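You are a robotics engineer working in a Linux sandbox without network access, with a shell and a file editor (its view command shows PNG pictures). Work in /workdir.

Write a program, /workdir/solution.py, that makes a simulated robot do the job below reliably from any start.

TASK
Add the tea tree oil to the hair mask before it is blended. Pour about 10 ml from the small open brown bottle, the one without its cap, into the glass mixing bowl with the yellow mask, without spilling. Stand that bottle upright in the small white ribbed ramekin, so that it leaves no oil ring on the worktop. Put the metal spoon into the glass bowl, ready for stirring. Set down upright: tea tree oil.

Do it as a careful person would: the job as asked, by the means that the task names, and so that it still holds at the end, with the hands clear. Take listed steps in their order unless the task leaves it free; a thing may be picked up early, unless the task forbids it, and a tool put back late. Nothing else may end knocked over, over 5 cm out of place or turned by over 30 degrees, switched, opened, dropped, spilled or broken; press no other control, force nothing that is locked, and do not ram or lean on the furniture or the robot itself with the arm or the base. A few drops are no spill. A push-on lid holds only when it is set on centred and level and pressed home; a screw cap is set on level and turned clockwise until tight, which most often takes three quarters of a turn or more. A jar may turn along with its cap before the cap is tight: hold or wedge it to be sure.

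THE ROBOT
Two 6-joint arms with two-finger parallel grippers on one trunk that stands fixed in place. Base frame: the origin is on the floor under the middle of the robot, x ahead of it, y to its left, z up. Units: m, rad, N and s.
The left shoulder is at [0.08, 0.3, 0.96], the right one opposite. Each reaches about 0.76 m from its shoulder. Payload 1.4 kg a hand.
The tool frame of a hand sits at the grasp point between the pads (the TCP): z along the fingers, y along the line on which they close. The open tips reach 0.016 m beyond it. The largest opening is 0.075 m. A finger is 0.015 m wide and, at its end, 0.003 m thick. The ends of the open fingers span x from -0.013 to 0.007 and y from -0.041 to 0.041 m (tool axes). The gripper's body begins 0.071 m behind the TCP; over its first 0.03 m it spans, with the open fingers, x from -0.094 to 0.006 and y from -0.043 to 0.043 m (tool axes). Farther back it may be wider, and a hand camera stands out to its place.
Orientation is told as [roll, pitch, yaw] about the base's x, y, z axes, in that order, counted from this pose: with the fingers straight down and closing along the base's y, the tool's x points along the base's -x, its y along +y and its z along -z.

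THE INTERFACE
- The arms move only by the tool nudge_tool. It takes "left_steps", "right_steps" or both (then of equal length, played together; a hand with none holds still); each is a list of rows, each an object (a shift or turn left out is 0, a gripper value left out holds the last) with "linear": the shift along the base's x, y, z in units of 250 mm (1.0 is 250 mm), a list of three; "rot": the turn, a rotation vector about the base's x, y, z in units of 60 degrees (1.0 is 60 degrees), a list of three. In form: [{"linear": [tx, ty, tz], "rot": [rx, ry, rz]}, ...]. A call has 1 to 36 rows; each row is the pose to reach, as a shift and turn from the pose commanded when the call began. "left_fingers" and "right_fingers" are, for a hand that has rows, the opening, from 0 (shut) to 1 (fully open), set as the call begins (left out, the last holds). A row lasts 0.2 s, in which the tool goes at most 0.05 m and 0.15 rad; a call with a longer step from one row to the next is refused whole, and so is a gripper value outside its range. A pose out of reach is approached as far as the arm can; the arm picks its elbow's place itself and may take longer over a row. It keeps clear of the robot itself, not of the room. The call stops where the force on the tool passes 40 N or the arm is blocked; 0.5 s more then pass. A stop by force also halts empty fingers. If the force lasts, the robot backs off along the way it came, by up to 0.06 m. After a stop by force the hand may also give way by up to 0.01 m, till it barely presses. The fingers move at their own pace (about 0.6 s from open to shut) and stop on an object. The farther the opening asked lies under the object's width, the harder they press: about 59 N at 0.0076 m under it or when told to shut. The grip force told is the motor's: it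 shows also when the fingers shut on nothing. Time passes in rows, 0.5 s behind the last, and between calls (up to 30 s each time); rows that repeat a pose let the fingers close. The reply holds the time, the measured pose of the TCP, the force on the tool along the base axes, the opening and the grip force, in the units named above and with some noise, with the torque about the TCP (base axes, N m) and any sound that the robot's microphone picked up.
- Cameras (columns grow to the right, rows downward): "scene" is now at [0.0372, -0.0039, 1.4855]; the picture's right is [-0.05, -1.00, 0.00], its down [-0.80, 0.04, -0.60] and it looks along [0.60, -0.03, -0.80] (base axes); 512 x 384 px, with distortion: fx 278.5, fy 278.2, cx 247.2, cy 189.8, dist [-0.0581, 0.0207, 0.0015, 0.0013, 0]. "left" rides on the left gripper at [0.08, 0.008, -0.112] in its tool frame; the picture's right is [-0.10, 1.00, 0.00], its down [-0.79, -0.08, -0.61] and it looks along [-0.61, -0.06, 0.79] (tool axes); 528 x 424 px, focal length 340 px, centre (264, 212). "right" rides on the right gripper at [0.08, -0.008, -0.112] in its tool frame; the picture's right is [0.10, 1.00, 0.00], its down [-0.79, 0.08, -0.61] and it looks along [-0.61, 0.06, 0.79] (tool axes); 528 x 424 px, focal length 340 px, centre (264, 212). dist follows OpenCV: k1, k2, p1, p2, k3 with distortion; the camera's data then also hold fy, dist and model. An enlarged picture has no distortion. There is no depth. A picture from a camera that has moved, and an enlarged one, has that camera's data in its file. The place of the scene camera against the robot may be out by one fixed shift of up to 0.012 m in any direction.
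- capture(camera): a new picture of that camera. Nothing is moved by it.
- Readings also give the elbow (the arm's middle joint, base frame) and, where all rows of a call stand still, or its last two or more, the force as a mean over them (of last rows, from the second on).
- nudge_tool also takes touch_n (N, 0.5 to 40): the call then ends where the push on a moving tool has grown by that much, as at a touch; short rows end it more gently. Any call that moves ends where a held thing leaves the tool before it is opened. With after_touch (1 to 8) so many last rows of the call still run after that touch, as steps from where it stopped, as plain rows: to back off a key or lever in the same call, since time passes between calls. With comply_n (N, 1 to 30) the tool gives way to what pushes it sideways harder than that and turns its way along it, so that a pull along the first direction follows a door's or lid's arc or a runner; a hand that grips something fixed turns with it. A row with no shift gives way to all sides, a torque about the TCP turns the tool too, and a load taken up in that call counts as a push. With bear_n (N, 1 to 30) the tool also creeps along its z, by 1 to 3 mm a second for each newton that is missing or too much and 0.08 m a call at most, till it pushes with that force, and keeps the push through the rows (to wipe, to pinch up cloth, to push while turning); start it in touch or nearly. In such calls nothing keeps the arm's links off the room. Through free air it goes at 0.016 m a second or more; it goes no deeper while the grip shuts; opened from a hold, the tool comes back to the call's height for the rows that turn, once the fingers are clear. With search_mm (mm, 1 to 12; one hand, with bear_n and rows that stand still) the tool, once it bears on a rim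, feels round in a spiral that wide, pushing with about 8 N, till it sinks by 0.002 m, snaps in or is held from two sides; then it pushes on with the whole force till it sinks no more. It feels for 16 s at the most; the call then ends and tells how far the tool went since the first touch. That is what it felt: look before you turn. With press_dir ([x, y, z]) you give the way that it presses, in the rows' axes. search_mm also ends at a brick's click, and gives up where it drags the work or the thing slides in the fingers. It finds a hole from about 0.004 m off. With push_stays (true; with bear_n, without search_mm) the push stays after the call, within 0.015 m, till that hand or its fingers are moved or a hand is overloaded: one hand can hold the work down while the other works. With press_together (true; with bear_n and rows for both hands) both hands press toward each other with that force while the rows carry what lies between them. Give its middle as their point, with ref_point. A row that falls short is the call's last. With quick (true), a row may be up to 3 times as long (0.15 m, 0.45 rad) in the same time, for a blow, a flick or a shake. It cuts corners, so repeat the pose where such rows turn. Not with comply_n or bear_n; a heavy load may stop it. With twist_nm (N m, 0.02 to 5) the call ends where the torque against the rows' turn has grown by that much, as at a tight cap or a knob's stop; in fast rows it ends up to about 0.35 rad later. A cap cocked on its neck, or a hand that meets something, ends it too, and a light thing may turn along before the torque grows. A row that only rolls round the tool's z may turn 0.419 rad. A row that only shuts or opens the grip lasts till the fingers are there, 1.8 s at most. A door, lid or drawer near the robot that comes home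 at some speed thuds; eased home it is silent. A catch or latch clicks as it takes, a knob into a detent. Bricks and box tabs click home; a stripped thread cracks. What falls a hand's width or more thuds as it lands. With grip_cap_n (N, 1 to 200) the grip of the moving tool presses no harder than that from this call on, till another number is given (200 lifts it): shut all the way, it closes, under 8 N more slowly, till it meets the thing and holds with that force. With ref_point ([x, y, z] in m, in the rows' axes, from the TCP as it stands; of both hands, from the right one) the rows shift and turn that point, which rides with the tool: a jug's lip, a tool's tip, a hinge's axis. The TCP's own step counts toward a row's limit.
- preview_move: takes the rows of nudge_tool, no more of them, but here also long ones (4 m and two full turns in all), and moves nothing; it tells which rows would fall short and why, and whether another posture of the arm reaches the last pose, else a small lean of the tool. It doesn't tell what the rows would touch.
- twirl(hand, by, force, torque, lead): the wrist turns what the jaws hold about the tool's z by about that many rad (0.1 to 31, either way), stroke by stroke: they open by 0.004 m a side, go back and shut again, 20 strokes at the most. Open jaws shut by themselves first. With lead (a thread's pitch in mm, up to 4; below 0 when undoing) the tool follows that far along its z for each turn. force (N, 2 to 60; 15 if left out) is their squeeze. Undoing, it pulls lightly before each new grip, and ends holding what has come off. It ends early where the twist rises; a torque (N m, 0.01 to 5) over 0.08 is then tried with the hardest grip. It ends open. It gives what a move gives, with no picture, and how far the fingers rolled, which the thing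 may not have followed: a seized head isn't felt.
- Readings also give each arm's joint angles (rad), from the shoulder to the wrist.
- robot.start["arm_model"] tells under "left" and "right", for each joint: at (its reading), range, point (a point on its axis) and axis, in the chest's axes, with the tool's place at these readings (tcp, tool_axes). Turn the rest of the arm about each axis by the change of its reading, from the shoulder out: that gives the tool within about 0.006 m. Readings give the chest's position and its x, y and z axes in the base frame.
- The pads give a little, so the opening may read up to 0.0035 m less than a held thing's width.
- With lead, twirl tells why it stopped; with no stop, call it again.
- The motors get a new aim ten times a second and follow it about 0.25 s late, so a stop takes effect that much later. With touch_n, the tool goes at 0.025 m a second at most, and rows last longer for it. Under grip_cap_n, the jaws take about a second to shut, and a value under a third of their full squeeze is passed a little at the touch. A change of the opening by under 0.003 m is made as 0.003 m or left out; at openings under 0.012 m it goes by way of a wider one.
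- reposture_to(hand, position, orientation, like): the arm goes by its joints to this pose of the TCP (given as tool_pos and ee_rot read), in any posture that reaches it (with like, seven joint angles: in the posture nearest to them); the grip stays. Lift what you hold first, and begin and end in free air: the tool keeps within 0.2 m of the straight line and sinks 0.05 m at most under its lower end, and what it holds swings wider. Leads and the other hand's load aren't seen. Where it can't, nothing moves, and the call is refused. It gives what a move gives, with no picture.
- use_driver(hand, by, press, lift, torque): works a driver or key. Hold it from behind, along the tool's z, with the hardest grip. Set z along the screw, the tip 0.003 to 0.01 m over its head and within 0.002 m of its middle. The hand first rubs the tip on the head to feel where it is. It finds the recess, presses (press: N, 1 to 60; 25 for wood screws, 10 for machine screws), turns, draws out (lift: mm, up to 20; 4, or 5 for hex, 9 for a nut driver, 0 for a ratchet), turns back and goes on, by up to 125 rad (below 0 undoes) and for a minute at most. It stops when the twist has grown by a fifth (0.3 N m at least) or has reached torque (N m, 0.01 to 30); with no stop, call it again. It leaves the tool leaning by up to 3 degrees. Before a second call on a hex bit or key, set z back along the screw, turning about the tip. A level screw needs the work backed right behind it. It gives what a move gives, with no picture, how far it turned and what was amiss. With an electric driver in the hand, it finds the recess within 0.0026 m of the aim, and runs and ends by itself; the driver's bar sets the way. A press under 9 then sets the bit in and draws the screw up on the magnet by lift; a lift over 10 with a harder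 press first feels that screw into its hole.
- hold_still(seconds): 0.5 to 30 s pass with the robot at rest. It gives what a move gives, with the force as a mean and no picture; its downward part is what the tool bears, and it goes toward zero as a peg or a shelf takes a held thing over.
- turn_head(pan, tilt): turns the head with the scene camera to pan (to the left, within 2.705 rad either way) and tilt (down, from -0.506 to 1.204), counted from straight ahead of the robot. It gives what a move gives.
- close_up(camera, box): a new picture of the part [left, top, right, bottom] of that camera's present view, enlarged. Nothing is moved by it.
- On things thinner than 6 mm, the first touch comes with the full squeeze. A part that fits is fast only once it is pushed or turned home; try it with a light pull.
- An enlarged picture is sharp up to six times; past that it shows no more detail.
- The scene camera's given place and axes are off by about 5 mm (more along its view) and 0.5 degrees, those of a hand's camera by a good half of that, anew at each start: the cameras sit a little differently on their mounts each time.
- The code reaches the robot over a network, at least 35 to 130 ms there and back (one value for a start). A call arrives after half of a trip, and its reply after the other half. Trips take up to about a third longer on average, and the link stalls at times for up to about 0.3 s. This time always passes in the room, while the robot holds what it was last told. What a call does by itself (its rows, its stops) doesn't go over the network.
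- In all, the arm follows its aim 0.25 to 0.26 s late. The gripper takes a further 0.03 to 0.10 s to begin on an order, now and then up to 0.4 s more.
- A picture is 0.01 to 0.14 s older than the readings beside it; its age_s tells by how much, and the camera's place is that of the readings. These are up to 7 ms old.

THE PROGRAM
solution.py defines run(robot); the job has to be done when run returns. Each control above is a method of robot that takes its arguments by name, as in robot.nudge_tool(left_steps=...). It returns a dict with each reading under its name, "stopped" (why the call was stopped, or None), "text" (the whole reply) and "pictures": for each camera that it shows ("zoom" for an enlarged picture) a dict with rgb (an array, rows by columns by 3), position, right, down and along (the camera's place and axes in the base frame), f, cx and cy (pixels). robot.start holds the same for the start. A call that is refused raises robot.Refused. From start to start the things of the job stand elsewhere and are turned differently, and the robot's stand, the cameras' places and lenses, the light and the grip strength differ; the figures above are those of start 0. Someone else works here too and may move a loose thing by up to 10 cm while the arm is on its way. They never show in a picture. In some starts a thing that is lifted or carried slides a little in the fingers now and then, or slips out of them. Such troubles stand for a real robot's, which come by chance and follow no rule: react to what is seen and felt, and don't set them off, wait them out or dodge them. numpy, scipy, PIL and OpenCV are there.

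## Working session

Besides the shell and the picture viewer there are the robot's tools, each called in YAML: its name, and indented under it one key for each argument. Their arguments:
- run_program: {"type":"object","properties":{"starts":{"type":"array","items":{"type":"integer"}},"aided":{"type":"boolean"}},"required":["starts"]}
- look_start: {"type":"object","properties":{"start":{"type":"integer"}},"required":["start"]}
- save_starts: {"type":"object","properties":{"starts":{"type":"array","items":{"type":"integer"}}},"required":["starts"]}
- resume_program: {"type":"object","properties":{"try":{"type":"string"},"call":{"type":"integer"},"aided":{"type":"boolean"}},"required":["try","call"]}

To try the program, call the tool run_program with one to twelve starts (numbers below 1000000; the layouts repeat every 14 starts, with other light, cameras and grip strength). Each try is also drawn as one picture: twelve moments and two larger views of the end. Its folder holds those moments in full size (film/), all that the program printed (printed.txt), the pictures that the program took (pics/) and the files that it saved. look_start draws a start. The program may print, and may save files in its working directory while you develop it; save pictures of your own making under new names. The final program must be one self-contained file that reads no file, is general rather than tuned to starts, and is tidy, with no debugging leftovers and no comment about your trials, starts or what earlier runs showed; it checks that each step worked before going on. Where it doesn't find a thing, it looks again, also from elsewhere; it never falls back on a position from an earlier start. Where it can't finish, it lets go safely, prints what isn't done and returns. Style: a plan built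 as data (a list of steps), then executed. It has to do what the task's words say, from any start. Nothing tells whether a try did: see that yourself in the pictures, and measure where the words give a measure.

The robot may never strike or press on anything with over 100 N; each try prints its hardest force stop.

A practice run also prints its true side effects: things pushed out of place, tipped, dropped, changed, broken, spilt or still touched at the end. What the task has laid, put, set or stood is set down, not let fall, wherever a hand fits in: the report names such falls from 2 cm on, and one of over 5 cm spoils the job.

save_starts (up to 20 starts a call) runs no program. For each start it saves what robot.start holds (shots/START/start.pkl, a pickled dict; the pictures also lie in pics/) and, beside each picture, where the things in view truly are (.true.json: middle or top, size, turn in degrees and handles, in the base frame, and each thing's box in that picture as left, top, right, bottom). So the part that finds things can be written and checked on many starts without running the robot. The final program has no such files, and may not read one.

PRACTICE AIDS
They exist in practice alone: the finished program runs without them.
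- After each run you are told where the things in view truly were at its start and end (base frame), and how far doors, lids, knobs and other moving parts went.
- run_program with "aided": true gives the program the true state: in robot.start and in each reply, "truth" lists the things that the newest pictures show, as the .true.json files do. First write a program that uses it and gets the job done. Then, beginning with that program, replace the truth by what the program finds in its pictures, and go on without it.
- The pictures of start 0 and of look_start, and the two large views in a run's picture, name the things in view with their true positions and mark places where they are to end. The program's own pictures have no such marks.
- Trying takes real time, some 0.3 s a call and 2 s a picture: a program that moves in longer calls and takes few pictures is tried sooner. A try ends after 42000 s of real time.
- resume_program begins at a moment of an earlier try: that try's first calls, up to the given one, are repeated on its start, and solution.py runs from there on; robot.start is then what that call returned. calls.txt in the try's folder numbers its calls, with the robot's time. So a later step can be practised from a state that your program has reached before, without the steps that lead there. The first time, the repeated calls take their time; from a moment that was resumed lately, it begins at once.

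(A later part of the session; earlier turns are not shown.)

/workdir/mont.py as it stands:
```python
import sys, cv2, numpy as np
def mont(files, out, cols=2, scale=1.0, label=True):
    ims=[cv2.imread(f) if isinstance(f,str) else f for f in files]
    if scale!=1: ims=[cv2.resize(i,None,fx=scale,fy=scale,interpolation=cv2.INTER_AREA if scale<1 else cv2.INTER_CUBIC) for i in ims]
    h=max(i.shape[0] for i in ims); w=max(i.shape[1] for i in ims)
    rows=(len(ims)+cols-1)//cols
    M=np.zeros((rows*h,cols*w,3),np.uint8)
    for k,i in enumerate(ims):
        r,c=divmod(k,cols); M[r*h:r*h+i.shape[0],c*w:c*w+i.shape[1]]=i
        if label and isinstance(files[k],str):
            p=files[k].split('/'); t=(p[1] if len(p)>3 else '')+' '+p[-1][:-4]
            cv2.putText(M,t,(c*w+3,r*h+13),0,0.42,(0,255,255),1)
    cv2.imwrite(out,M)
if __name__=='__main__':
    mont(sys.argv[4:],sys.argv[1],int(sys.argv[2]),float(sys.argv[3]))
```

```bash
cd /workdir; cat src/c_arm.py src/d_survey.py
```

```text
# ---------------------------------------------------------------- the robot

class Trouble(Exception):
    """A step did not work."""


class Link:
    """The robot with its latest readings."""

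    def __init__(self, robot):
        self.robot, self.state = robot, dict(robot.start)

    def call(self, control, **arguments):
        reply = getattr(self.robot, control)(**arguments)
        self.state.update(reply)
        return reply

    def close_up(self, camera, view, point, half_width):
        """An enlarged picture round a point; `view` is what that camera now sees in full."""
        half = np.clip(half_width * view.f / max(view.depth(point), 0.02) / view.size[0], 1 / 12, 1 / 2) * view.size
        middle = np.clip(view.project(point), half, view.size - half)
        box = np.round(np.r_[middle - half, middle + half]).astype(int).tolist()
        return self.call('close_up', camera=camera, box=box)['pictures']['zoom']


def hand_shape(opening):
    """Points on the fingers, the gripper's body and its camera, in the tool frame."""
    fingers = [(x, side * (opening / 2 + 0.0065 - 0.22 * z), z) for z in np.linspace(0.016, -0.06, 6)
               for x in np.linspace(0.007, z - 0.027, 3) for side in (-1, 1)]
    body = itertools.product(np.linspace(0.006, -0.094, 5), np.linspace(-0.043, 0.043, 5), (-0.071, -0.105, -0.14))
    stalk = [(x, 0, -0.114) for x in (0.02, 0.04, 0.06)]
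    camera = itertools.product((0.073, 0.101), (-0.02, 0.02), (-0.108, -0.134))
    return np.array([*fingers, *body, *stalk, *camera])


class Arm:
    """One arm. Its joints truly stand a little off their readings; these offsets are learnt from
    how upright and how high the things on the worktop appear in the hand's camera."""

    JOINTS = [0, 1, 3, 4, 5, 6]

    def __init__(self, link, side):
        self.link, self.side = link, side
        model, chest = link.state['arm_model'][side], np.array(link.state['chest position'])
        self.zero, self.limits, points, axes = (np.array(model[key])[self.JOINTS] for key in ('at', 'range', 'point', 'axis'))
        self.points, self.axes = points + chest, axes / np.linalg.norm(axes, axis=1, keepdims=True)
        upper, lower = np.diff(self.points[1:4], axis=0)
        self.limits[2, 0] = self.zero[2] - np.arccos(unit(upper) @ unit(lower)) + 0.2  # short of a straight elbow
        self.tool = frame(model['tcp'] + chest, model['tool_axes'])
        self.offsets, self.doubt, self.learnt_at = np.zeros(6), np.eye(6) * (2 * DEG) ** 2, self.zero
        self.view = Picture(link.state['pictures'][side])
        self.mount = inv(self.read_pose()) @ self.view.pose
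        self.load = self.held = self.taken_at = self.grip_width = None

    def chain(self, joints):
        """The tool's pose, and a point on each joint's axis with its direction."""
        pose, points, axes = np.eye(4), [], []
        for point, axis, angle in zip(self.points, self.axes, joints - self.zero):
            points.append(pose[:3, :3] @ point + pose[:3, 3])
            axes.append(pose[:3, :3] @ axis)
            step = turn(axis * angle)
            step[:3, 3] = point - step[:3, :3] @ point
            pose = pose @ step
        return pose @ self.tool, np.array(points), np.array(axes)

    def pose_at(self, joints):
        return self.chain(joints)[0]

    def solve(self, target, joints):
        """Joints near the given ones that put the tool at the target, or None."""
        for _ in range(16):
            pose, points, axes = self.chain(joints)
            error = np.r_[target[:3, 3] - pose[:3, 3], 0.2 * cv2.Rodrigues(target[:3, :3] @ pose[:3, :3].T)[0].ravel()]
            if np.abs(error).max() < 5e-5:
                return joints
            jacobian = np.c_[np.cross(axes, pose[:3, 3] - points), 0.2 * axes]
            step = np.linalg.solve(jacobian @ jacobian.T + 1e-5 * np.eye(6), jacobian @ error)
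            joints = joints + step * min(1.0, 0.4 / np.abs(step).max())
        return None

    def margin(self, joints):
        """How far the joints stay from the ends of their ranges."""
        if joints is None:
            return -1.0
        read = joints - self.offsets
        return min((read - self.limits[:, 0]).min(), (self.limits[:, 1] - read).min())

    def reach(self, target, near=None, margin=0.08):
        joints = self.solve(target, self.zero if near is None else near)
        return joints if self.margin(joints) >= margin else None

    def reading(self, name):
        return self.link.state[f'{self.side}_{name}']

    def read_pose(self):
        axes = Rotation.from_euler('xyz', self.reading('ee_rot')).as_matrix()
        return frame(self.reading('tool_pos'), axes.T) @ hand_pose(np.zeros(3), 0, 0)

    def joints(self):
        read = np.array(self.reading('joint angles'))[self.JOINTS]
        finer = self.solve(self.read_pose(), read)
        return (read if finer is None or np.abs(finer - read).max() > 0.02 else finer) + self.offsets

    def pose(self):
        return self.pose_at(self.joints())

    def learn(self, model, pose):
        """Corrects the offsets by a thing seen standing on the worktop; gives its corrected pose."""
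        joints = self.joints()
        before, points, axes = self.chain(joints)
        middle = place(pose, model.middle)
        leans = model.turn_axes(pose, place(before, self.mount[:3, 3]))
        miss = np.r_[WORKTOP + model.middle[2] - middle[2], leans @ np.cross(pose[:3, 2], UP)]
        effect = np.vstack([np.cross(axes, middle - points)[:, 2], leans @ axes.T])
        self.doubt += np.eye(6) * (0.5 * DEG) ** 2 * np.linalg.norm(joints - self.learnt_at)
        gain = self.doubt @ effect.T @ inv(effect @ self.doubt @ effect.T + np.diag(np.square(model.errors)))
        self.offsets = self.offsets + gain @ miss
        self.doubt -= gain @ effect @ self.doubt
        self.learnt_at = self.joints()
        return self.pose() @ inv(before) @ pose

    def look(self, point=None, half_width=None):
        """A picture of the hand's camera, enlarged round a point if one is given."""
        self.view.pose = self.pose() @ self.mount
        if point is None:
            data = self.link.call('capture', camera=self.side)['pictures'][self.side]
        else:
            data = self.link.close_up(self.side, self.view, point, half_width)
        return Picture(data, self.pose() @ inv(self.read_pose()))

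    def play(self, path, pace=1.0, **options):
        """Moves through a list of joint angles, starting and stopping softly; gives the stop, if any."""
        path = np.array([self.joints(), *path])
        poses = [self.pose_at(joints - self.offsets) for joints in path]
        lengths = [max(np.linalg.norm(move) / 0.03, np.linalg.norm(rot) / 0.09)
                   for move, rot in map(difference, poses[1:], poses)]
        run = np.r_[0, np.cumsum(lengths)]
        count = int(1.5 * run[-1] / pace) + 2
        at = run[-1] * (1 - np.cos(np.linspace(0, PI, count + 1))) / 2
        poses = [self.pose_at(joints - self.offsets) for joints in np.transpose([np.interp(at, run, q) for q in path.T])]
        for first in range(0, count, 36):
            rows = [{'linear': (move / 0.25).tolist(), 'rot': (rot / (60 * DEG)).tolist()}
                    for move, rot in (difference(pose, poses[first]) for pose in poses[first + 1:first + 37])]
            stopped = self.link.call('nudge_tool', **{f'{self.side}_steps': rows}, **options)['stopped']
            self.check_grip()
            if stopped:
                return stopped
        return None

    def follow(self, path, pace=1.0):
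        stopped = self.play(path, pace)
        if stopped:
            raise Trouble(f'the {self.side} arm was stopped: {stopped}')

    def swing(self, goal):
        """A path on which all joints move evenly."""
        start = self.joints()
        return list(np.linspace(start, goal, int(np.abs(goal - start).max() / 0.08) + 2)[1:])

    def trace(self, poses):
        """Joint angles along straight lines through the poses, or None where they are out of reach."""
        path = [self.joints()]
        for goal in poses:
            begin = self.pose_at(path[-1])
            move, rot = difference(goal, begin)
            for share in np.linspace(0, 1, int(max(np.linalg.norm(move) / 0.02, np.linalg.norm(rot) / 0.1)) + 2)[1:]:
                path.append(self.reach(blend(begin, goal, share), path[-1], margin=-0.02))
                if path[-1] is None:
                    return None
        return path[1:]

    def move(self, *poses, pace=1.0, within=None):
        """Moves along straight lines; with `within`, makes up for the sag till it is that near."""
        for _ in range(4):
            path = self.trace(poses)
            if path is None:
                raise Trouble(f'a pose is out of reach of the {self.side} arm')
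            self.follow(path, pace)
            poses = poses[-1:]
            move, rot = difference(poses[0], self.pose())
            if within is None or max(np.linalg.norm(move), 0.15 * np.linalg.norm(rot)) < within:
                return

    def fingers(self, opening, force=200):
        """Opens or shuts the fingers to a width; gives the width at which they stop."""
        self.link.call('nudge_tool', grip_cap_n=force,
                       **{f'{self.side}_steps': [{}] * 8, f'{self.side}_fingers': opening / 0.075})
        return self.reading('opening')

    def check_grip(self):
        if self.load and self.reading('opening') < 0.45 * self.grip_width:
            name, self.load = self.load.name, None
            raise Trouble(f'the {name} slipped out of the fingers')

    def grip(self, model, pose, widths, force):
        """Shuts the fingers on a thing, which they centre between them."""
        held = inv(self.pose()) @ pose
        width = self.fingers(0, force)
        if not widths[0] < width < widths[1]:
            self.fingers(widths[1] + 0.02)
            raise Trouble(f'the fingers missed the {model.name}')
        self.load, self.grip_width, self.taken_at = model, width, self.pose()
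        self.held = shift(-Y * place(held, model.middle)[1]) @ held

    def release(self, opening):
        self.load = None
        self.fingers(opening)

    def lower(self, depth):
        """Goes straight down till it feels a support; tells whether it did."""
        path = self.trace([shift(-UP * depth) @ self.pose()])
        if path is None:
            raise Trouble(f'the {self.side} arm cannot reach down')
        return bool(self.play(path, 0.08, touch_n=4))

    def bearing(self, point):
        return heading_of(point - self.points[0])

    def high(self, pose):
        """The pose, raised as needed for the hand and its load to pass over the things on the worktop."""
        points = hand_shape(0.075)
        if self.load:
            points = np.r_[points, place(self.held, self.load.surface)]
        return shift(UP * max(SAFE_HEIGHT - place(pose, points)[:, 2].min(), 0)) @ pose

    def leaned(self, pose, high=False):
        """The pose, leaning outward as far as the wrist needs; with `high`, also at a safe height."""
        axis = np.cross(direction(self.bearing(pose[:3, 3])), UP)
        for lean in np.r_[0:0.7:0.07, -0.07:-0.4:-0.07, 0]:
            other = about(pose[:3, 3], axis * lean) @ pose
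            other = self.high(other) if high else other
            if self.reach(other) is not None:
                break
        return other

    def rise(self):
        pose = self.pose()
        if self.high(pose)[2, 3] > pose[2, 3] + 0.008:
            self.move(self.leaned(pose, high=True), pace=0.7)

    def travel(self, target, pace=0.8):
        goal = self.reach(target, margin=0.02)
        if goal is None:
            raise Trouble(f'a pose is out of reach of the {self.side} arm')
        if np.abs(goal - self.joints()).max() > 0.05:
            self.rise()
            self.follow(self.swing(goal), pace)

    def park(self):
        """Goes out of the scene camera's sight."""
        outward = 1 if self.side == 'left' else -1
        self.travel(hand_pose([0.26, 0.6 * outward, 1.13], 0.98 * outward, 0.7))

    def face(self, point, distance, row):
        """Goes where its camera sees a point from as far above as it can, `row` off its axis."""
        for lean in np.arange(0.3, 1.2, 0.05):
            pose = hand_pose(np.zeros(3), self.bearing(point), lean)
            pose = self.high(shift(point - place(pose @ self.mount, distance * unit([0, row, 1]))) @ pose)
            if self.reach(pose, margin=0.15) is not None:
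                return self.travel(pose)
        raise Trouble(f'the {self.side} hand cannot get a view')

    def ease(self, poses):
        """How far from their ends the joints stay at all these poses, up to what is ample."""
        least, joints = 0.3, self.zero
        for pose in poses:
            joints = self.solve(pose, joints)
            least = min(least, self.margin(joints))
            if least < 0:
                return -1.0
        return least


# ---------------------------------------------------------------- the worktop from the scene camera

def tint(rgb):
    """Warmth, greenness and brightness, on a scale on which a shadow changes only the last."""
    r, g, b = np.moveaxis(np.log(rgb + 6), -1, 0)
    return np.stack([r - b, 2 * g - r - b, (r + g + b) / 3], -1)


class PlanView(Picture):
    """Pictures from one eye, joined into one that looks straight down on the worktop."""

    def __init__(self, tiles, step=0.0015):
        xs, ys, eye = np.arange(0.92, 0.28, -step), np.arange(0.60, -0.66, -step), tiles[0].eye
        self.ground = np.stack(np.broadcast_arrays(xs[:, None], ys, WORKTOP), -1)
        rgb = np.full(self.ground.shape, np.nan, np.float32)
        for tile in tiles:
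            shown = tile.shows(self.ground)
            rgb[shown] = tile.colours(self.ground[shown])
        worktop = np.nanmedian(rgb[(xs > 0.55) & (xs < 0.75)], (0, 1))
        super().__init__(dict(rgb=np.where(np.isnan(rgb), worktop, rgb), position=eye, right=-Y, down=-X, along=-UP,
                              f=(eye[2] - WORKTOP) / step, cx=(ys[0] - eye[1]) / step + 0.5, cy=(xs[0] - eye[0]) / step + 0.5))
        warm, green, bright = np.moveaxis(tint(cv2.GaussianBlur(self.rgb, (0, 0), 1.0)) - tint(worktop), -1, 0)
        self.maps = dict(bare=warm > -0.22, cool=warm <= -0.22, brown=(bright < -0.15) & (warm > -0.45),
                         yellow=(green > 0.05) & (bright > 0.2))

    def sample(self, mask, points):
        return ndimage.map_coordinates(mask, self.project(points).T[::-1], order=0)

    def likeness(self, model, pose):
        """How well the least fitting of a thing's colours is borne out, from 0 to 1."""
        return min(self.sample(self.maps[colour], place(pose, points)).mean() for colour, points in COLOURS[model].items())

    def candidates(self, model, count=3):
        """The likeliest poses of a thing, well apart from each other."""
        cell, headings = (0.16, np.arange(0, 360, 5) * DEG) if model is SPOON else (0.06, [0.0])
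        spots = itertools.product(np.arange(0.32 + cell / 2, 0.80, cell), np.arange(-0.60 + cell / 2, 0.52, cell), headings)
        fits = (slide_fit(self, model, shift([x, y, WORKTOP]) @ turn(UP * heading), 0.55 * cell) for x, y, heading in spots)
        found = []
        for _, pose in ranked((score + 0.4 * self.likeness(model, pose), pose) for score, pose in fits):
            if len(found) < count and all(np.linalg.norm(pose[:3, 3] - other[:3, 3]) > 0.03 for other in found):
                found.append(pose)
        return found

    def clutter(self, known):
        """Points that may be taken up by other things than the known ones."""
        mask = self.maps['cool'].astype(np.uint8)
        for model, pose in known.items():
            hull = cv2.convexHull(self.project(place(pose, model.surface)).astype(np.int32))
            cv2.polylines(cv2.fillConvexPoly(mask, hull, 0), [hull], True, 0, 9)
        _, labels, stats, _ = cv2.connectedComponentsWithStats(mask)
        cupboards = stats[:, cv2.CC_STAT_WIDTH] > 0.45 * self.size[0]
        mask = (~cupboards & (stats[:, cv2.CC_STAT_AREA] > 60))[labels] & (mask > 0)
        layer, layers = self.ground[::4, ::4].reshape(-1, 3), []
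        for _ in range(22):
            layers.append(layer[self.sample(mask, layer)])
            layer = layers[-1] + UP * 0.008
        return np.concatenate(layers)


def circle(radius, height, angles=np.arange(0, 2 * PI, PI / 6)):
    return np.stack(np.broadcast_arrays(radius * np.cos(angles), radius * np.sin(angles), height), -1)


COLOURS = {
    BOTTLE: dict(brown=np.arange(0.054, 0.075, 0.003)[:, None] * UP, bare=circle(0.026, 0, np.linspace(2, 2 * PI - 2, 7))),
    BOWL: dict(yellow=circle(0.02, 0.025)),
    RAMEKIN: dict(cool=circle(0.03, 0.046), bare=circle(0.055, 0, np.linspace(2, 2 * PI - 2, 7))),
    SPOON: dict(cool=[SPOON.spine(x) for x in np.r_[-0.085:-0.03:0.01, 0.045:0.085:0.01]],
                bare=[(x, y, 0) for x in np.arange(-0.09, 0.02, 0.02) for y in (-0.018, 0.018)]),
}
```

```bash
cd /workdir; cat src/e_oil.py; cat dev/tail.py dev/lib.py dev/see.py
```

```text
# ---------------------------------------------------------------- the oil and the mask

LEVELS = np.arange(0.015, 0.057, 0.00025)
LABEL_TOP = 0.041
ML_PER_RAD = 1.2 / DEG


def level_evidence(picture, pose):
    """For each of LEVELS, how well the bottle's front shows oil below it and none above."""
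    front = unit(place(inv(pose), picture.eye) * [1, 1, 0])
    across = np.linspace(-0.9, 0.9, 110)[:, None]
    around = across * np.cross(UP, front) + np.sqrt(1 - across ** 2) * front
    points = LEVELS[:, None, None] * UP + np.interp(LEVELS, BOTTLE.z, BOTTLE.r)[:, None, None] * around
    tints = tint(ndimage.uniform_filter(picture.colours(place(pose, points)), (3, 9, 1)))
    warm, green, _ = np.moveaxis(tints - np.median(tints[LEVELS > 0.052], (0, 1)), -1, 0)
    oil = np.where(warm > -0.25, np.clip(green / 0.06 - 1, -1, 1), -1)
    beside_label = ndimage.uniform_filter1d(np.cumsum(oil * (LEVELS < LABEL_TOP)[:, None], 0), 9, 1)
    return (np.maximum(beside_label, 0).sum(1) + np.cumsum(oil.sum(1) * (LEVELS >= LABEL_TOP))) * 0.065


def oil_volume(evidence):
    """The millilitres in the bottle, or None where no level stands out."""
    usable = LEVELS > 0.021
    level = LEVELS[usable][evidence[usable].argmax()]
    if level < 0.0225 or evidence[usable].max() - evidence[usable & (np.abs(LEVELS - level) > 0.003)].max() < 11:
        return None
    return np.interp(level, [0.003, 0.043, 0.047, 0.049, 0.052, 0.057], [0, 25.7, 28.1, 29.1, 30.2, 31.3])


def tilt_that_leaves(volume):
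    return 77 * DEG + (25.7 - volume) / ML_PER_RAD


def mask_offset(picture, bowl, step=0.004):
    """How far the yellow mask appears from where it should lie in the bowl."""
    offsets = np.stack(np.broadcast_arrays(np.arange(-40, 41)[:, None] * step, np.arange(-40, 41) * step, 0), -1)
    points = bowl[:3, 3] + UP * 0.025 + offsets
    red, green, blue = np.moveaxis(picture.colours(points), -1, 0)
    seen = picture.shows(points) & (red > 90)
    yellow = (green > 0.8 * red) & (blue < 0.86 * green) & (green > 130)
    distance = np.linalg.norm(offsets, axis=-1)
    disc = (distance < 0.052)[26:-26, 26:-26]
    support = ndimage.convolve(seen * (2.0 * yellow - 1), disc / disc.sum(), mode='constant') - distance
    return offsets.reshape(-1, 3)[support.argmax()]




# ================= dev instrumentation
import pickle, time, traceback, builtins
np.set_printoptions(precision=1,suppress=True,linewidth=190)
_DBG=open('dbg.txt','w'); _LOG=[]; _T={}; _N=[0]; _J=[]; _FITS=[]
_NAMES={'bottle':'tea tree oil bottle','bowl':'glass mixing bowl','ramekin':'ramekin','spoon':'spoon'}
def dbg(*a): builtins.print('[%d]'%_N[0],*a,file=_DBG,flush=True)
_call=Link.call
def _lcall(self,c,**k):
    r=_call(self,c,**k); _N[0]+=1
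    if 'reach' in r['text']: dbg('!!',[l[:150] for l in r['text'].split('\n') if 'reach' in l])
    if r.get('stopped'): dbg('stopped',r['stopped'])
    for l in r['text'].split('\n'):
        if 'sound' in l or 'heard' in l: dbg('SOUND',l[:150])
    if 'truth' in r:
        for t in r['truth']:
            o=_T.get(t['name'])
            if o and t['name']!='egg' and 'size' in t and np.linalg.norm(np.subtract(o['centre'],t['centre']))>0.004 and o['foot_top_z'][0]<0.903 and t['foot_top_z'][0]<0.903: dbg('MOVED',t['name'],o['centre'],t['centre'],o['yaw'],t['yaw'])
            _T[t['name']]=t
    j=_J[0] if _J else None
    _LOG.append((c,k,r,j and dict(off=(j.left.offsets.copy(),j.right.offsets.copy()),held=(j.left.held,j.right.held),places={m.name:p for m,p in j.places.items()})))
    return r
Link.call=_lcall
_init=Job.__init__
def _jinit(self,robot):
    _init(self,robot); _J.append(self); _LOG.append(('start',{},robot.start,None))
    _T.update({t['name']:t for t in robot.start.get('truth',[])})
Job.__init__=_jinit
_fit=fit
def fit(picture,model,guess,*a,**k):
    s,p=_fit(picture,model,guess,*a,**k)
    o=model.outline(p,picture.eye); t=_T.get(_NAMES.get(model.name))
    mid=place(p,model.middle)
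    dbg('  fit',model.name,'%.2f shown %.2f'%(s,np.average(picture.shows(o[0]),weights=o[2])),'d',(mid-place(guess,model.middle))*1000,'rot',difference(p,guess)[1]/DEG,*(('err',(mid-t['centre'])*1000,'tilt',t['tilt']) if t else ()))
    _FITS.append((_N[0],model.name,picture.pose,guess,p,s))
    return s,p
def _wrap(cls,name,show):
    f=getattr(cls,name)
    def g(self,*a,**k):
        r=f(self,*a,**k); dbg(name,show(self,a,r)); return r
    setattr(cls,name,g)
_ov=oil_volume
def oil_volume(e):
    u=LEVELS>0.021; l=LEVELS[u][e[u].argmax()]
    dbg('  level %.1f conf %.1f'%(l*1000,e[u].max()-e[u&(np.abs(LEVELS-l)>0.003)].max()),_ov(e)); return _ov(e)
_mo=mask_offset
def mask_offset(*a):
    r=_mo(*a); dbg('  mask',r*1000); return r
_best=best
def best(o,w):
    x=ranked(o)[0]; dbg('  best',w,'%.2f'%x[0],np.round(x[1]/DEG) if np.ndim(x[1][0] if isinstance(x[1],tuple) else x[1])==0 and not isinstance(x[1],tuple) else ([round(x[1][0]/DEG),round(x[1][1]/DEG),x[1][2]*1000] if isinstance(x[1],tuple) else np.round(x[1][:3,2],2).tolist())); return _best(o,w)
_wrap(Job,'tip',lambda s,a,r:'aim %.1f got %.1f'%(a[1]/DEG,s.last_tilt/DEG))
_wrap(Arm,'fingers',lambda s,a,r:(s.side,a,r))
_wrap(Arm,'lower',lambda s,a,r:(r,np.round(s.pose()[:3,3],4).tolist(),s.reading('ft_force')))
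_wrap(Arm,'learn',lambda s,a,r:(s.side,s.offsets/DEG))
def _step(st):
    def f(job):
        dbg('STEP',st.text,'t=%.0f'%job.link.state['t'])
        try: st.action(job)
        except Exception as e: dbg('TROUBLE',repr(e),[(x.name,x.lineno) for x in traceback.extract_tb(e.__traceback__)][1:]); raise
    return st._replace(action=f)
PLAN=[_step(s) for s in PLAN]
_run=run
def run(robot):
    try: _run(robot)
    finally: pickle.dump(_LOG,open('log.pkl','wb')); pickle.dump(_FITS,open('fits.pkl','wb'))
import sys, pickle, glob, os, time
sys.path.insert(0,'/workdir')
from mont import mont
src='\n'.join(open(f).read() for f in sorted(glob.glob('/workdir/src/*.py')))
exec(compile(src,'src','exec'))
np.set_printoptions(precision=3,suppress=True,linewidth=170)
class FakeRobot:
    def __init__(s,start): s.start=pickle.load(open('/workdir/shots/%d/start.pkl'%start,'rb'))
def arms(start=0):
    link=Link(FakeRobot(start)); return Arm(link,'left'),Arm(link,'right')
def show(p,gam=0.7,s=1):
    rgb=p.rgb if hasattr(p,'rgb') else p['rgb'] if isinstance(p,dict) else p
    im=np.ascontiguousarray((255*(np.asarray(rgb)[:,:,::-1]/255.)**gam).astype(np.uint8))
    return im if s==1 else cv2.resize(im,None,fx=s,fy=s,interpolation=cv2.INTER_CUBIC)
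def dots(im,pic,pts,s=1,col=(255,255,0),r=16):
    for u,v in pic.project(pts):
        if abs(u)<1e4 and abs(v)<1e4: cv2.circle(im,(int(((u+.5)*s-.5)*16),int(((v+.5)*s-.5)*16)),r,col,-1,cv2.LINE_AA,4)
    return im
def draw(pic,model,pose,im=None,s=1,col=(255,255,0)):
    if im is None: im=show(pic,s=s)
    o=model.outline(pose,pic.eye)
    return dots(im,pic,o[0][o[2]>0],s,col)
def load(f):
    import json
    p=json.load(open(f[:-4]+'.json'))
    p={k:(np.array(v) if isinstance(v,list) else v) for k,v in p.items()}
    p['rgb']=cv2.imread(f)[:,:,::-1].copy()
    return p
def pics(run): return [(os.path.basename(f)[:-4],load(f)) for f in sorted(glob.glob(run+'/pics/*.png')) if not os.path.basename(f).startswith('000')]
BOWLS=[(0.528,-0.124),(0.557,-0.041),(0.617,-0.039),(0.488,-0.12),(0.517,-0.169),(0.441,-0.11),(0.456,-0.069),(0.478,-0.09),(0.468,-0.088),(0.562,-0.128),(0.489,-0.028),(0.448,-0.114),(0.419,-0.19),(0.583,-0.055)]

MODELS={m.name:m for m in (BOTTLE,BOWL,RAMEKIN,SPOON)}
class Run:
    def __init__(s,d):
        s.d=d=glob.glob('/workdir/runs/'+d)[0]; s.log=pickle.load(open(d+'/log.pkl','rb')); s.fits=pickle.load(open(d+'/fits.pkl','rb'))
        class Rb: start=s.log[0][2]
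        s.job=Job(Rb)
    def at(s,n):
        j=s.job
        for c,k,r,x in s.log[:n+1]: j.link.state.update(r)
        x=s.log[n][3]; j.left.offsets,j.right.offsets=x['off']; j.left.held,j.right.held=x['held']; j.places={MODELS[k]:v for k,v in x['places'].items()}
        return j
    def pic(s,n):
        c,k,r,x=s.log[n]; j=s.at(n); data=list(r['pictures'].values())[0]
        if k['camera']=='scene': return Picture(data)
        a=getattr(j,k['camera']); return Picture(data,a.pose()@inv(a.read_pose()))
    def shots(s,a=0,b=9999,cam=None): return [n for n,(c,k,r,x) in enumerate(s.log) if a<=n<=b and c in('capture','close_up') and (cam is None or k['camera'] in cam)]
    def im(s,n,guess=False):
        p=s.pic(n); im=show(p,0.85)
        for m,name,pp,g,f,sc in s.fits:
            if m==n:
                if guess: draw(p,MODELS[name],g,im,col=(255,0,255))
                draw(p,MODELS[name],f,im); cv2.putText(im,'%.2f'%sc,(60,20),0,0.6,(0,255,255),2)
        cv2.putText(im,str(n),(5,20),0,0.6,(0,255,255),2); return im
    def truth(s,n,name):
        for c,k,r,x in s.log[:n+1][::-1]:
            for t in r.get('truth',[]):
                if name in t['name']: return t
from lib import *
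r=Run(sys.argv[1]); ns=r.shots(int(sys.argv[2]),int(sys.argv[3]),sys.argv[4] if len(sys.argv)>4 else 'left right')
mont([r.im(n) for n in ns],'tmp/a.png',4,float(sys.argv[5]) if len(sys.argv)>5 else 0.9)
```

```bash
cd /workdir; cat src/f_job.py
```

```text
# ---------------------------------------------------------------- the job

DOSE, FIRST_DOSE, DOSE_SLACK = 10.0, 7.5, 0.7
READY_TILT = 58 * DEG
RAMEKIN_FLOOR = 0.011
GAUGE_POINT = np.array([0.38, 0, 1.03])
HEAD_POSES = [(0.0, 0.88), (0.25, 0.8), (-0.25, 0.8), (0.0, 1.0)]


def best(options, what):
    """The option with the highest worth, of (worth, option) pairs."""
    worth, option = ranked([*options, (-np.inf, None)])[0]
    if worth == -np.inf:
        raise Trouble(f'there is no way to {what}')
    return option


def bottle_grasp(bottle, heading, back=0.0, up=0.0, lean=55 * DEG):
    return hand_pose(bottle[:3, 3] - (0.011 + back) * direction(heading) + UP * (0.038 + up), heading, lean)


def pouring_bottle(bowl, way, tilt):
    """The bottle tilted with its mouth over the bowl, rolled so that the oil passes beside the fingers."""
    heading, roll, offset = way
    early = max(70 * DEG - tilt, 0)
    mouth = bowl[:3, 3] + offset + UP * (0.125 + 0.05 * early)
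    return shift(mouth) @ turn(UP * heading) @ turn(Y * tilt) @ turn(UP * (roll + 1.2 * early)) @ shift(-UP * BOTTLE.height)


def spoon_grasp(along, flip, lean):
    """The tool in the spoon's frame, astride the handle with its tips on the worktop."""
    return hand_pose([along, 0, 0.016 * np.cos(lean) + max(0.007 * np.sin(lean), -0.013 * np.sin(lean))], flip, lean)


def lying_spoon(bowl, heading, pitch, roll):
    """The spoon with its head in the mask and its handle just over the rim."""
    ahead, height = (np.interp(pitch / DEG, [20, 25, 35], values) for values in ([0.052, 0.040, 0.025], [0.028, 0.019, 0.010]))
    tip = bowl[:3, 3] + ahead * direction(heading) + UP * height
    return shift(tip) @ turn(UP * heading) @ turn(Y * pitch) @ turn(X * roll) @ shift(-SPOON.spine(0.0945))


class Job:
    def __init__(self, robot):
        self.link = Link(robot)
        self.left, self.right = Arm(self.link, 'left'), Arm(self.link, 'right')
        self.places, self.clutter, self.scene = {}, np.empty((0, 3)), None
        self.stock = self.last_tilt = None
        self.poured = 0.0
        self.bottle_stands = self.spoon_lies = self.checked = False

    # ------------------------------------------------------------ looking

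    def scene_fit(self, model, guess):
        picture = Picture(self.link.close_up('scene', self.scene, place(guess, model.middle), model.extent + 0.045))
        return fit(picture, model, guess, 0.012, (0.96, 0.98, 1, 1.02, 1.04), free_turns=int(model is SPOON))

    def survey(self, *models):
        """Finds things with the scene camera, turning the head till all have been seen."""
        self.left.park()
        self.right.park()
        self.places = {}
        for pan, tilt in HEAD_POSES:
            self.link.call('turn_head', pan=pan, tilt=tilt)
            self.scene = Picture(self.link.call('capture', camera='scene')['pictures']['scene'])
            plan = PlanView([Picture(self.link.close_up('scene', self.scene, np.array([0.53, y, WORKTOP]), 0.28))
                             for y in (0.27, -0.35, -0.04)])
            for model in [model for model in models if model not in self.places]:
                fits = []
                for guess in plan.candidates(model):
                    if plan.likeness(model, guess) > 0.5 and not any(score > 0.62 for score, _ in fits):
                        fits.append(self.scene_fit(model, guess))
                if fits and ranked(fits)[0][0] > 0.5:
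                    self.places[model] = ranked(fits)[0][1]
            if len(self.places) == len(models):
                self.clutter = plan.clutter(self.places)
                self.places = {model: shift(UP * (WORKTOP - pose[2, 3])) @ pose for model, pose in self.places.items()}
                return
        raise Trouble('not found: ' + ', '.join(model.name for model in models if model not in self.places))

    def sight(self, arm, model, wide=False):
        """Places a thing anew with a hand's camera."""
        guess = self.places[model]
        if wide:
            picture = arm.look()
            score, pose = fit(picture, model, guess, 0.05, np.linspace(0.88, 1.12, 5),
                              np.array([-4, 0, 4]) * DEG, np.array([-5, 0, 5]) * DEG)
        else:
            picture = arm.look(place(guess, model.middle), 2.2 * model.extent)
            score, pose = fit(picture, model, guess, 0.015, (0.96, 1, 1.04))
        points, _, weights = model.outline(pose, picture.eye)
        shown = np.average(picture.shows(points), weights=weights)
        if score < 0.35 * max(shown, 0.5):
            raise Trouble(f'the {model.name} is no longer where it was')
        if shown > 0.85:
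            pose = arm.learn(model, pose)
        self.places[model] = model.level(pose)
        return self.places[model]

    def visit(self, arm, model):
        """Looks at a thing from above with a hand's camera."""
        distance, row = (0.31, -0.44) if arm.load else (0.17 + 1.6 * model.extent, -0.3)
        arm.face(place(self.places[model], model.middle), distance + 0.05 * (model is BOWL), row)
        return self.sight(arm, model, wide=True)

    def check_bowl(self, arm):
        if np.linalg.norm(mask_offset(arm.look(), self.places[BOWL])) > 0.022:
            raise Trouble('the bowl is no longer where it was')

    def judge(self, arm, opening, handled):
        """Gives a function that rates poses by how well the hand reaches them and how much room it has."""
        things = [place(pose, model.surface) for model, pose in self.places.items() if model is not handled]
        obstacles, shape = spatial.cKDTree(np.concatenate([self.clutter, *things])), hand_shape(opening)

        def worth(poses):
            ease = arm.ease(poses)
            if ease < 0.06:
                return -np.inf
            hand = np.array([place(pose, shape) for pose in poses])
            over_worktop = np.where(shape[:, 2] < -0.05, hand[..., 2] - WORKTOP + 0.012, np.inf)
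            gaps = np.minimum(obstacles.query(hand, distance_upper_bound=0.05)[0], over_worktop)
            return ease - np.linalg.norm(np.exp(-gaps.ravel() / 0.007))
        return worth

    def best_heading(self, arm, point, poses_at, opening):
        bearing, worth = arm.bearing(point), self.judge(arm, opening, BOTTLE)
        return best([(worth(poses_at(bearing + off)) - 0.1 * abs(off), bearing + off)
                     for off in np.arange(-60, 61, 7.5) * DEG], 'bring the hand there')

    # ------------------------------------------------------------ the bottle

    def take_bottle(self):
        arm = self.left
        self.survey(BOTTLE, BOWL, RAMEKIN)
        arm.fingers(0.064)
        for model in (RAMEKIN, BOWL, BOTTLE):
            bottle = self.visit(arm, model)
        stages = [(0.04, 0.085, 42 * DEG), (0.04, 0.035), ()]
        heading = self.best_heading(arm, bottle[:3, 3], lambda h: [bottle_grasp(bottle, h, *s) for s in stages[1:]], 0.064)
        for stage in stages:
            arm.move(arm.leaned(bottle_grasp(bottle, heading, *stage)), pace=0.5, within=None if stage else 0.003)
            bottle = self.sight(arm, BOTTLE)
        arm.move(bottle_grasp(bottle, heading), pace=0.4, within=0.002)
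        arm.grip(BOTTLE, bottle @ turn(UP * heading), (0.026, 0.036), 40)
        arm.move(shift(UP * 0.02) @ arm.pose(), pace=0.3)
        arm.rise()
        self.check_hold()

    def check_hold(self):
        """Sees how the bottle sits in the fingers; gives the picture and the bottle's pose in it."""
        arm = self.left
        guess = arm.pose() @ arm.held
        picture = arm.look(place(guess, BOTTLE.middle), 0.07)
        score, pose = fit(picture, BOTTLE, guess, 0.015, (0.96, 0.98, 1, 1.02, 1.04), free_turns=1)
        if score < 0.3:
            raise Trouble('the bottle is not seen in the fingers')
        moved = place(inv(arm.pose()) @ pose, BOTTLE.middle) - place(arm.held, BOTTLE.middle)
        arm.held = shift(moved * [1, 0, 1]) @ arm.held
        return picture, pose

    def gauge(self):
        """The millilitres in the bottle, or None. The other hand looks from behind the label if need be."""
        self.left.travel(shift(GAUGE_POINT) @ turn(UP * -100 * DEG) @ inv(self.left.held), 0.7)
        self.link.call('hold_still', seconds=1)
        evidence = level_evidence(*self.check_hold())
        for heading in np.array([57, 98, 78]) * DEG:
            if oil_volume(evidence) is not None:
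                break
            pose = hand_pose(np.zeros(3), heading, 60 * DEG)
            lens = GAUGE_POINT + UP * 0.035 - 0.23 * direction(heading)
            self.right.travel(shift(lens - place(pose, self.right.mount[:3, 3])) @ pose, 1.0)
            picture = self.right.look(GAUGE_POINT + BOTTLE.middle, 0.08)
            score, pose = fit(picture, BOTTLE, shift(GAUGE_POINT), 0.04, np.arange(0.84, 1.17, 0.02),
                              np.arange(-6, 7, 2) * DEG, free_turns=1)
            if score > 0.35:
                evidence = evidence + level_evidence(picture, pose)
        self.right.park()
        return oil_volume(evidence)

    def read_stock(self):
        self.stock = self.gauge()
        if self.stock is None:
            raise Trouble('the level of the oil cannot be seen')

    def pouring_way(self, steepest):
        arm, bowl = self.left, self.places[BOWL]
        bearing = arm.bearing(bowl[:3, 3])
        worth, options = self.judge(arm, 0.032, BOTTLE), []
        for swing, roll, near in itertools.product(range(70, 141, 10), (50, 56, 62), (0.012, 0.035)):
            way = (bearing - swing * DEG, roll * DEG, -near * direction(bearing))
            poses = [pouring_bottle(bowl, way, tilt) @ inv(arm.held) for tilt in (READY_TILT, 70 * DEG, steepest)]
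            options.append((worth(poses) - (roll - 50) / 100 - 3 * near, way))
        return best(options, 'pour into the bowl')

    def tip(self, way, tilt):
        """Tilts the bottle over the bowl till no more runs out, and back; notes the tilt reached."""
        arm = self.left

        def poses(first, last):
            return [pouring_bottle(self.places[BOWL], way, t) @ inv(arm.held) for t in np.linspace(first, last, 5)]

        arm.travel(poses(READY_TILT, tilt)[0], 0.7)
        self.check_bowl(arm)
        try:
            arm.move(*poses(READY_TILT, tilt - 3 * DEG), pace=0.5)
            arm.move(poses(READY_TILT, tilt)[-1], pace=0.15)
            self.link.call('hold_still', seconds=3)
        finally:
            self.last_tilt = tilt_of(arm.pose() @ arm.held)
            arm.move(*poses(self.last_tilt, READY_TILT), pace=0.7)
            self.link.call('hold_still', seconds=1.5)

    def pour(self):
        """Pours short of the dose at first, then tops up by what the level in the bottle shows."""
        if BOWL not in self.places:
            self.survey(BOWL, RAMEKIN)
            self.visit(self.left, BOWL)
        way = self.pouring_way(tilt_that_leaves(self.stock - DOSE) + 4 * DEG)
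        for _ in range(5):
            aim = DOSE if self.poured > 1 else FIRST_DOSE
            if self.last_tilt is None:
                tilt = tilt_that_leaves(self.stock - aim)
            else:
                tilt = self.last_tilt + min((aim - self.poured) / ML_PER_RAD, 5 * DEG)
            self.tip(way, tilt)
            left = self.gauge()
            self.poured = aim if left is None else self.stock - left
            if self.dosed():
                return
        raise Trouble(f'only {self.poured:.1f} ml have run out')

    def dosed(self):
        return self.poured > DOSE - DOSE_SLACK

    def stand_bottle(self):
        arm = self.left
        if RAMEKIN not in self.places:
            self.survey(BOWL, RAMEKIN)
        ramekin = self.visit(arm, RAMEKIN)
        self.check_hold()

        def tool(heading, back, up):
            foot = self.places[RAMEKIN][:3, 3] + (0.006 - back) * direction(heading) + UP * (RAMEKIN_FLOOR + up)
            return shift(foot) @ turn(UP * heading) @ inv(arm.held)

        stages = [(0.06, 0.085), (0, 0.055)]
        heading = self.best_heading(arm, ramekin[:3, 3], lambda h: [tool(h, *s) for s in stages + [(0, 0)]], 0.042)
        for stage in stages:
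            arm.move(tool(heading, *stage), pace=0.5)
            self.sight(arm, RAMEKIN)
        arm.move(tool(heading, 0, 0.008), pace=0.3, within=0.003)
        arm.look()
        arm.lower(0.015)
        arm.release(0.042)
        arm.move(shift(UP * 0.04 - 0.04 * direction(heading)) @ arm.pose(), pace=0.4)
        arm.look()
        self.bottle_stands = True

    # ------------------------------------------------------------ the spoon

    def laying_options(self, held):
        """Rated poses of the tool with the spoon lying in the bowl."""
        arm, bowl = self.right, self.places[BOWL]
        worth, options = self.judge(arm, 0.025, SPOON), []
        ahead = arm.bearing(bowl[:3, 3]) + (0 if held[0, 0] < 0 else PI)
        for off, pitch, lean in itertools.product(np.arange(-80, 81, 20), (20, 25, 34), (0, 15, 30)):
            heading = ahead + off * DEG
            outward = np.sign(np.sin(arm.bearing(bowl[:3, 3]) - heading))
            laid = lying_spoon(bowl, heading, pitch * DEG, outward * lean * DEG) @ inv(held)
            options.append((worth([laid, shift(UP * 0.025) @ laid]) + pitch / 70 - lean / 250 - abs(off) / 2000, laid))
        return options

    def spoon_options(self):
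        """Rated grasps of the spoon, from which it can also be laid in the bowl."""
        spoon, worth = self.places[SPOON], self.judge(self.right, 0.035, SPOON)
        options = []
        for flip, alongs, leans in ((0, [-0.01], range(45, 0, -10)), (PI, [0.0, 0.016], range(-4, 45, 6))):
            for along in alongs:
                grasps = [spoon_grasp(along, flip, lean * DEG) for lean in leans]
                rated = [(worth([spoon @ grasp, shift(UP * 0.02) @ spoon @ grasp]), grasp) for grasp in grasps]
                options += [(value + ranked(self.laying_options(inv(grasp)))[0][0] - along, grasp)
                            for value, grasp in [pair for pair in rated if pair[0] > -np.inf][:3]]
        return options

    def take_spoon(self):
        arm = self.right
        self.survey(SPOON, BOWL, RAMEKIN)
        arm.fingers(0.035)
        for model in (BOWL, SPOON):
            spoon = self.visit(arm, model)
        grasp = best(self.spoon_options(), 'move the spoon')
        for up in (0.06, 0.02):
            arm.move(arm.leaned(shift(UP * up) @ spoon @ grasp), pace=0.5, within=0.004)
            spoon = self.sight(arm, SPOON)
        arm.move(shift(UP * 0.007) @ spoon @ grasp, pace=0.3, within=0.002)
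        arm.lower(0.014)
        arm.look()
        arm.grip(SPOON, arm.pose() @ inv(grasp), (0.002, 0.012), 25)
        arm.move(shift(UP * 0.02) @ arm.pose(), pace=0.3)
        arm.rise()
        arm.look()

    def lay_spoon(self):
        arm = self.right
        if BOWL not in self.places:
            self.survey(BOWL, RAMEKIN)
        self.visit(arm, BOWL)
        laid = best(self.laying_options(arm.held), 'lay the spoon in the bowl')
        over = arm.leaned(laid, high=True)
        arm.travel(over, 0.7)
        self.check_bowl(arm)
        arm.move(shift(UP * 0.015) @ laid, pace=0.4, within=0.003)
        self.check_bowl(arm)
        arm.move(laid, pace=0.15)
        arm.look()
        arm.release(0.025)
        arm.move(shift(UP * 0.025) @ arm.pose(), over, pace=0.4)
        arm.look()
        self.spoon_lies = True

    # ------------------------------------------------------------ the end

    def check(self):
        self.survey(BOWL, RAMEKIN)
        self.checked = True

    def withdraw(self):
        """Takes both hands out of the way and forgets where things were."""
        self.places = {}
        for arm in (self.left, self.right):
            arm.park()

    def let_go(self):
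        """Sets what is still held down where it was taken."""
        for arm in (self.left, self.right):
            if arm.load:
                arm.travel(arm.high(arm.taken_at), 0.6)
                arm.move(shift(UP * 0.01) @ arm.taken_at, pace=0.3)
                arm.lower(0.015)
                arm.release(arm.grip_width + 0.025)
            arm.park()


Step = collections.namedtuple('Step', 'text action done')

PLAN = [
    Step('pick up the open bottle', Job.take_bottle, lambda job: job.left.load or job.bottle_stands),
    Step('read the level of the oil', Job.read_stock, lambda job: job.stock is not None),
    Step('pour 10 ml into the bowl', Job.pour, Job.dosed),
    Step('stand the bottle in the ramekin', Job.stand_bottle, lambda job: job.bottle_stands),
    Step('pick up the spoon', Job.take_spoon, lambda job: job.right.load or job.spoon_lies),
    Step('lay the spoon in the bowl', Job.lay_spoon, lambda job: job.spoon_lies),
    Step('check the result with the hands clear', Job.check, lambda job: job.checked),
]
ATTEMPTS = 4


def run(robot):
    job = Job(robot)
    failures = collections.Counter()

    def open_steps():
        return [step for step in PLAN if not step.done(job)]

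    def attempt(text, action):
        try:
            action(job)
            return True
        except (Trouble, robot.Refused) as trouble:
            print(f'Could not {text}: {trouble}.')
            failures[text] += 1
            return False

    while open_steps() and max(failures.values(), default=0) < ATTEMPTS:
        step = open_steps()[0]
        if not attempt(step.text, step.action):
            attempt('withdraw', Job.withdraw)
    if open_steps():
        attempt('let go', Job.let_go)
        print('Not done: ' + '; '.join(step.text for step in open_steps()) + '.')
    else:
        print(f'Done: about {job.poured:.1f} ml poured, the bottle stands in the ramekin, the spoon lies in the bowl.')
```

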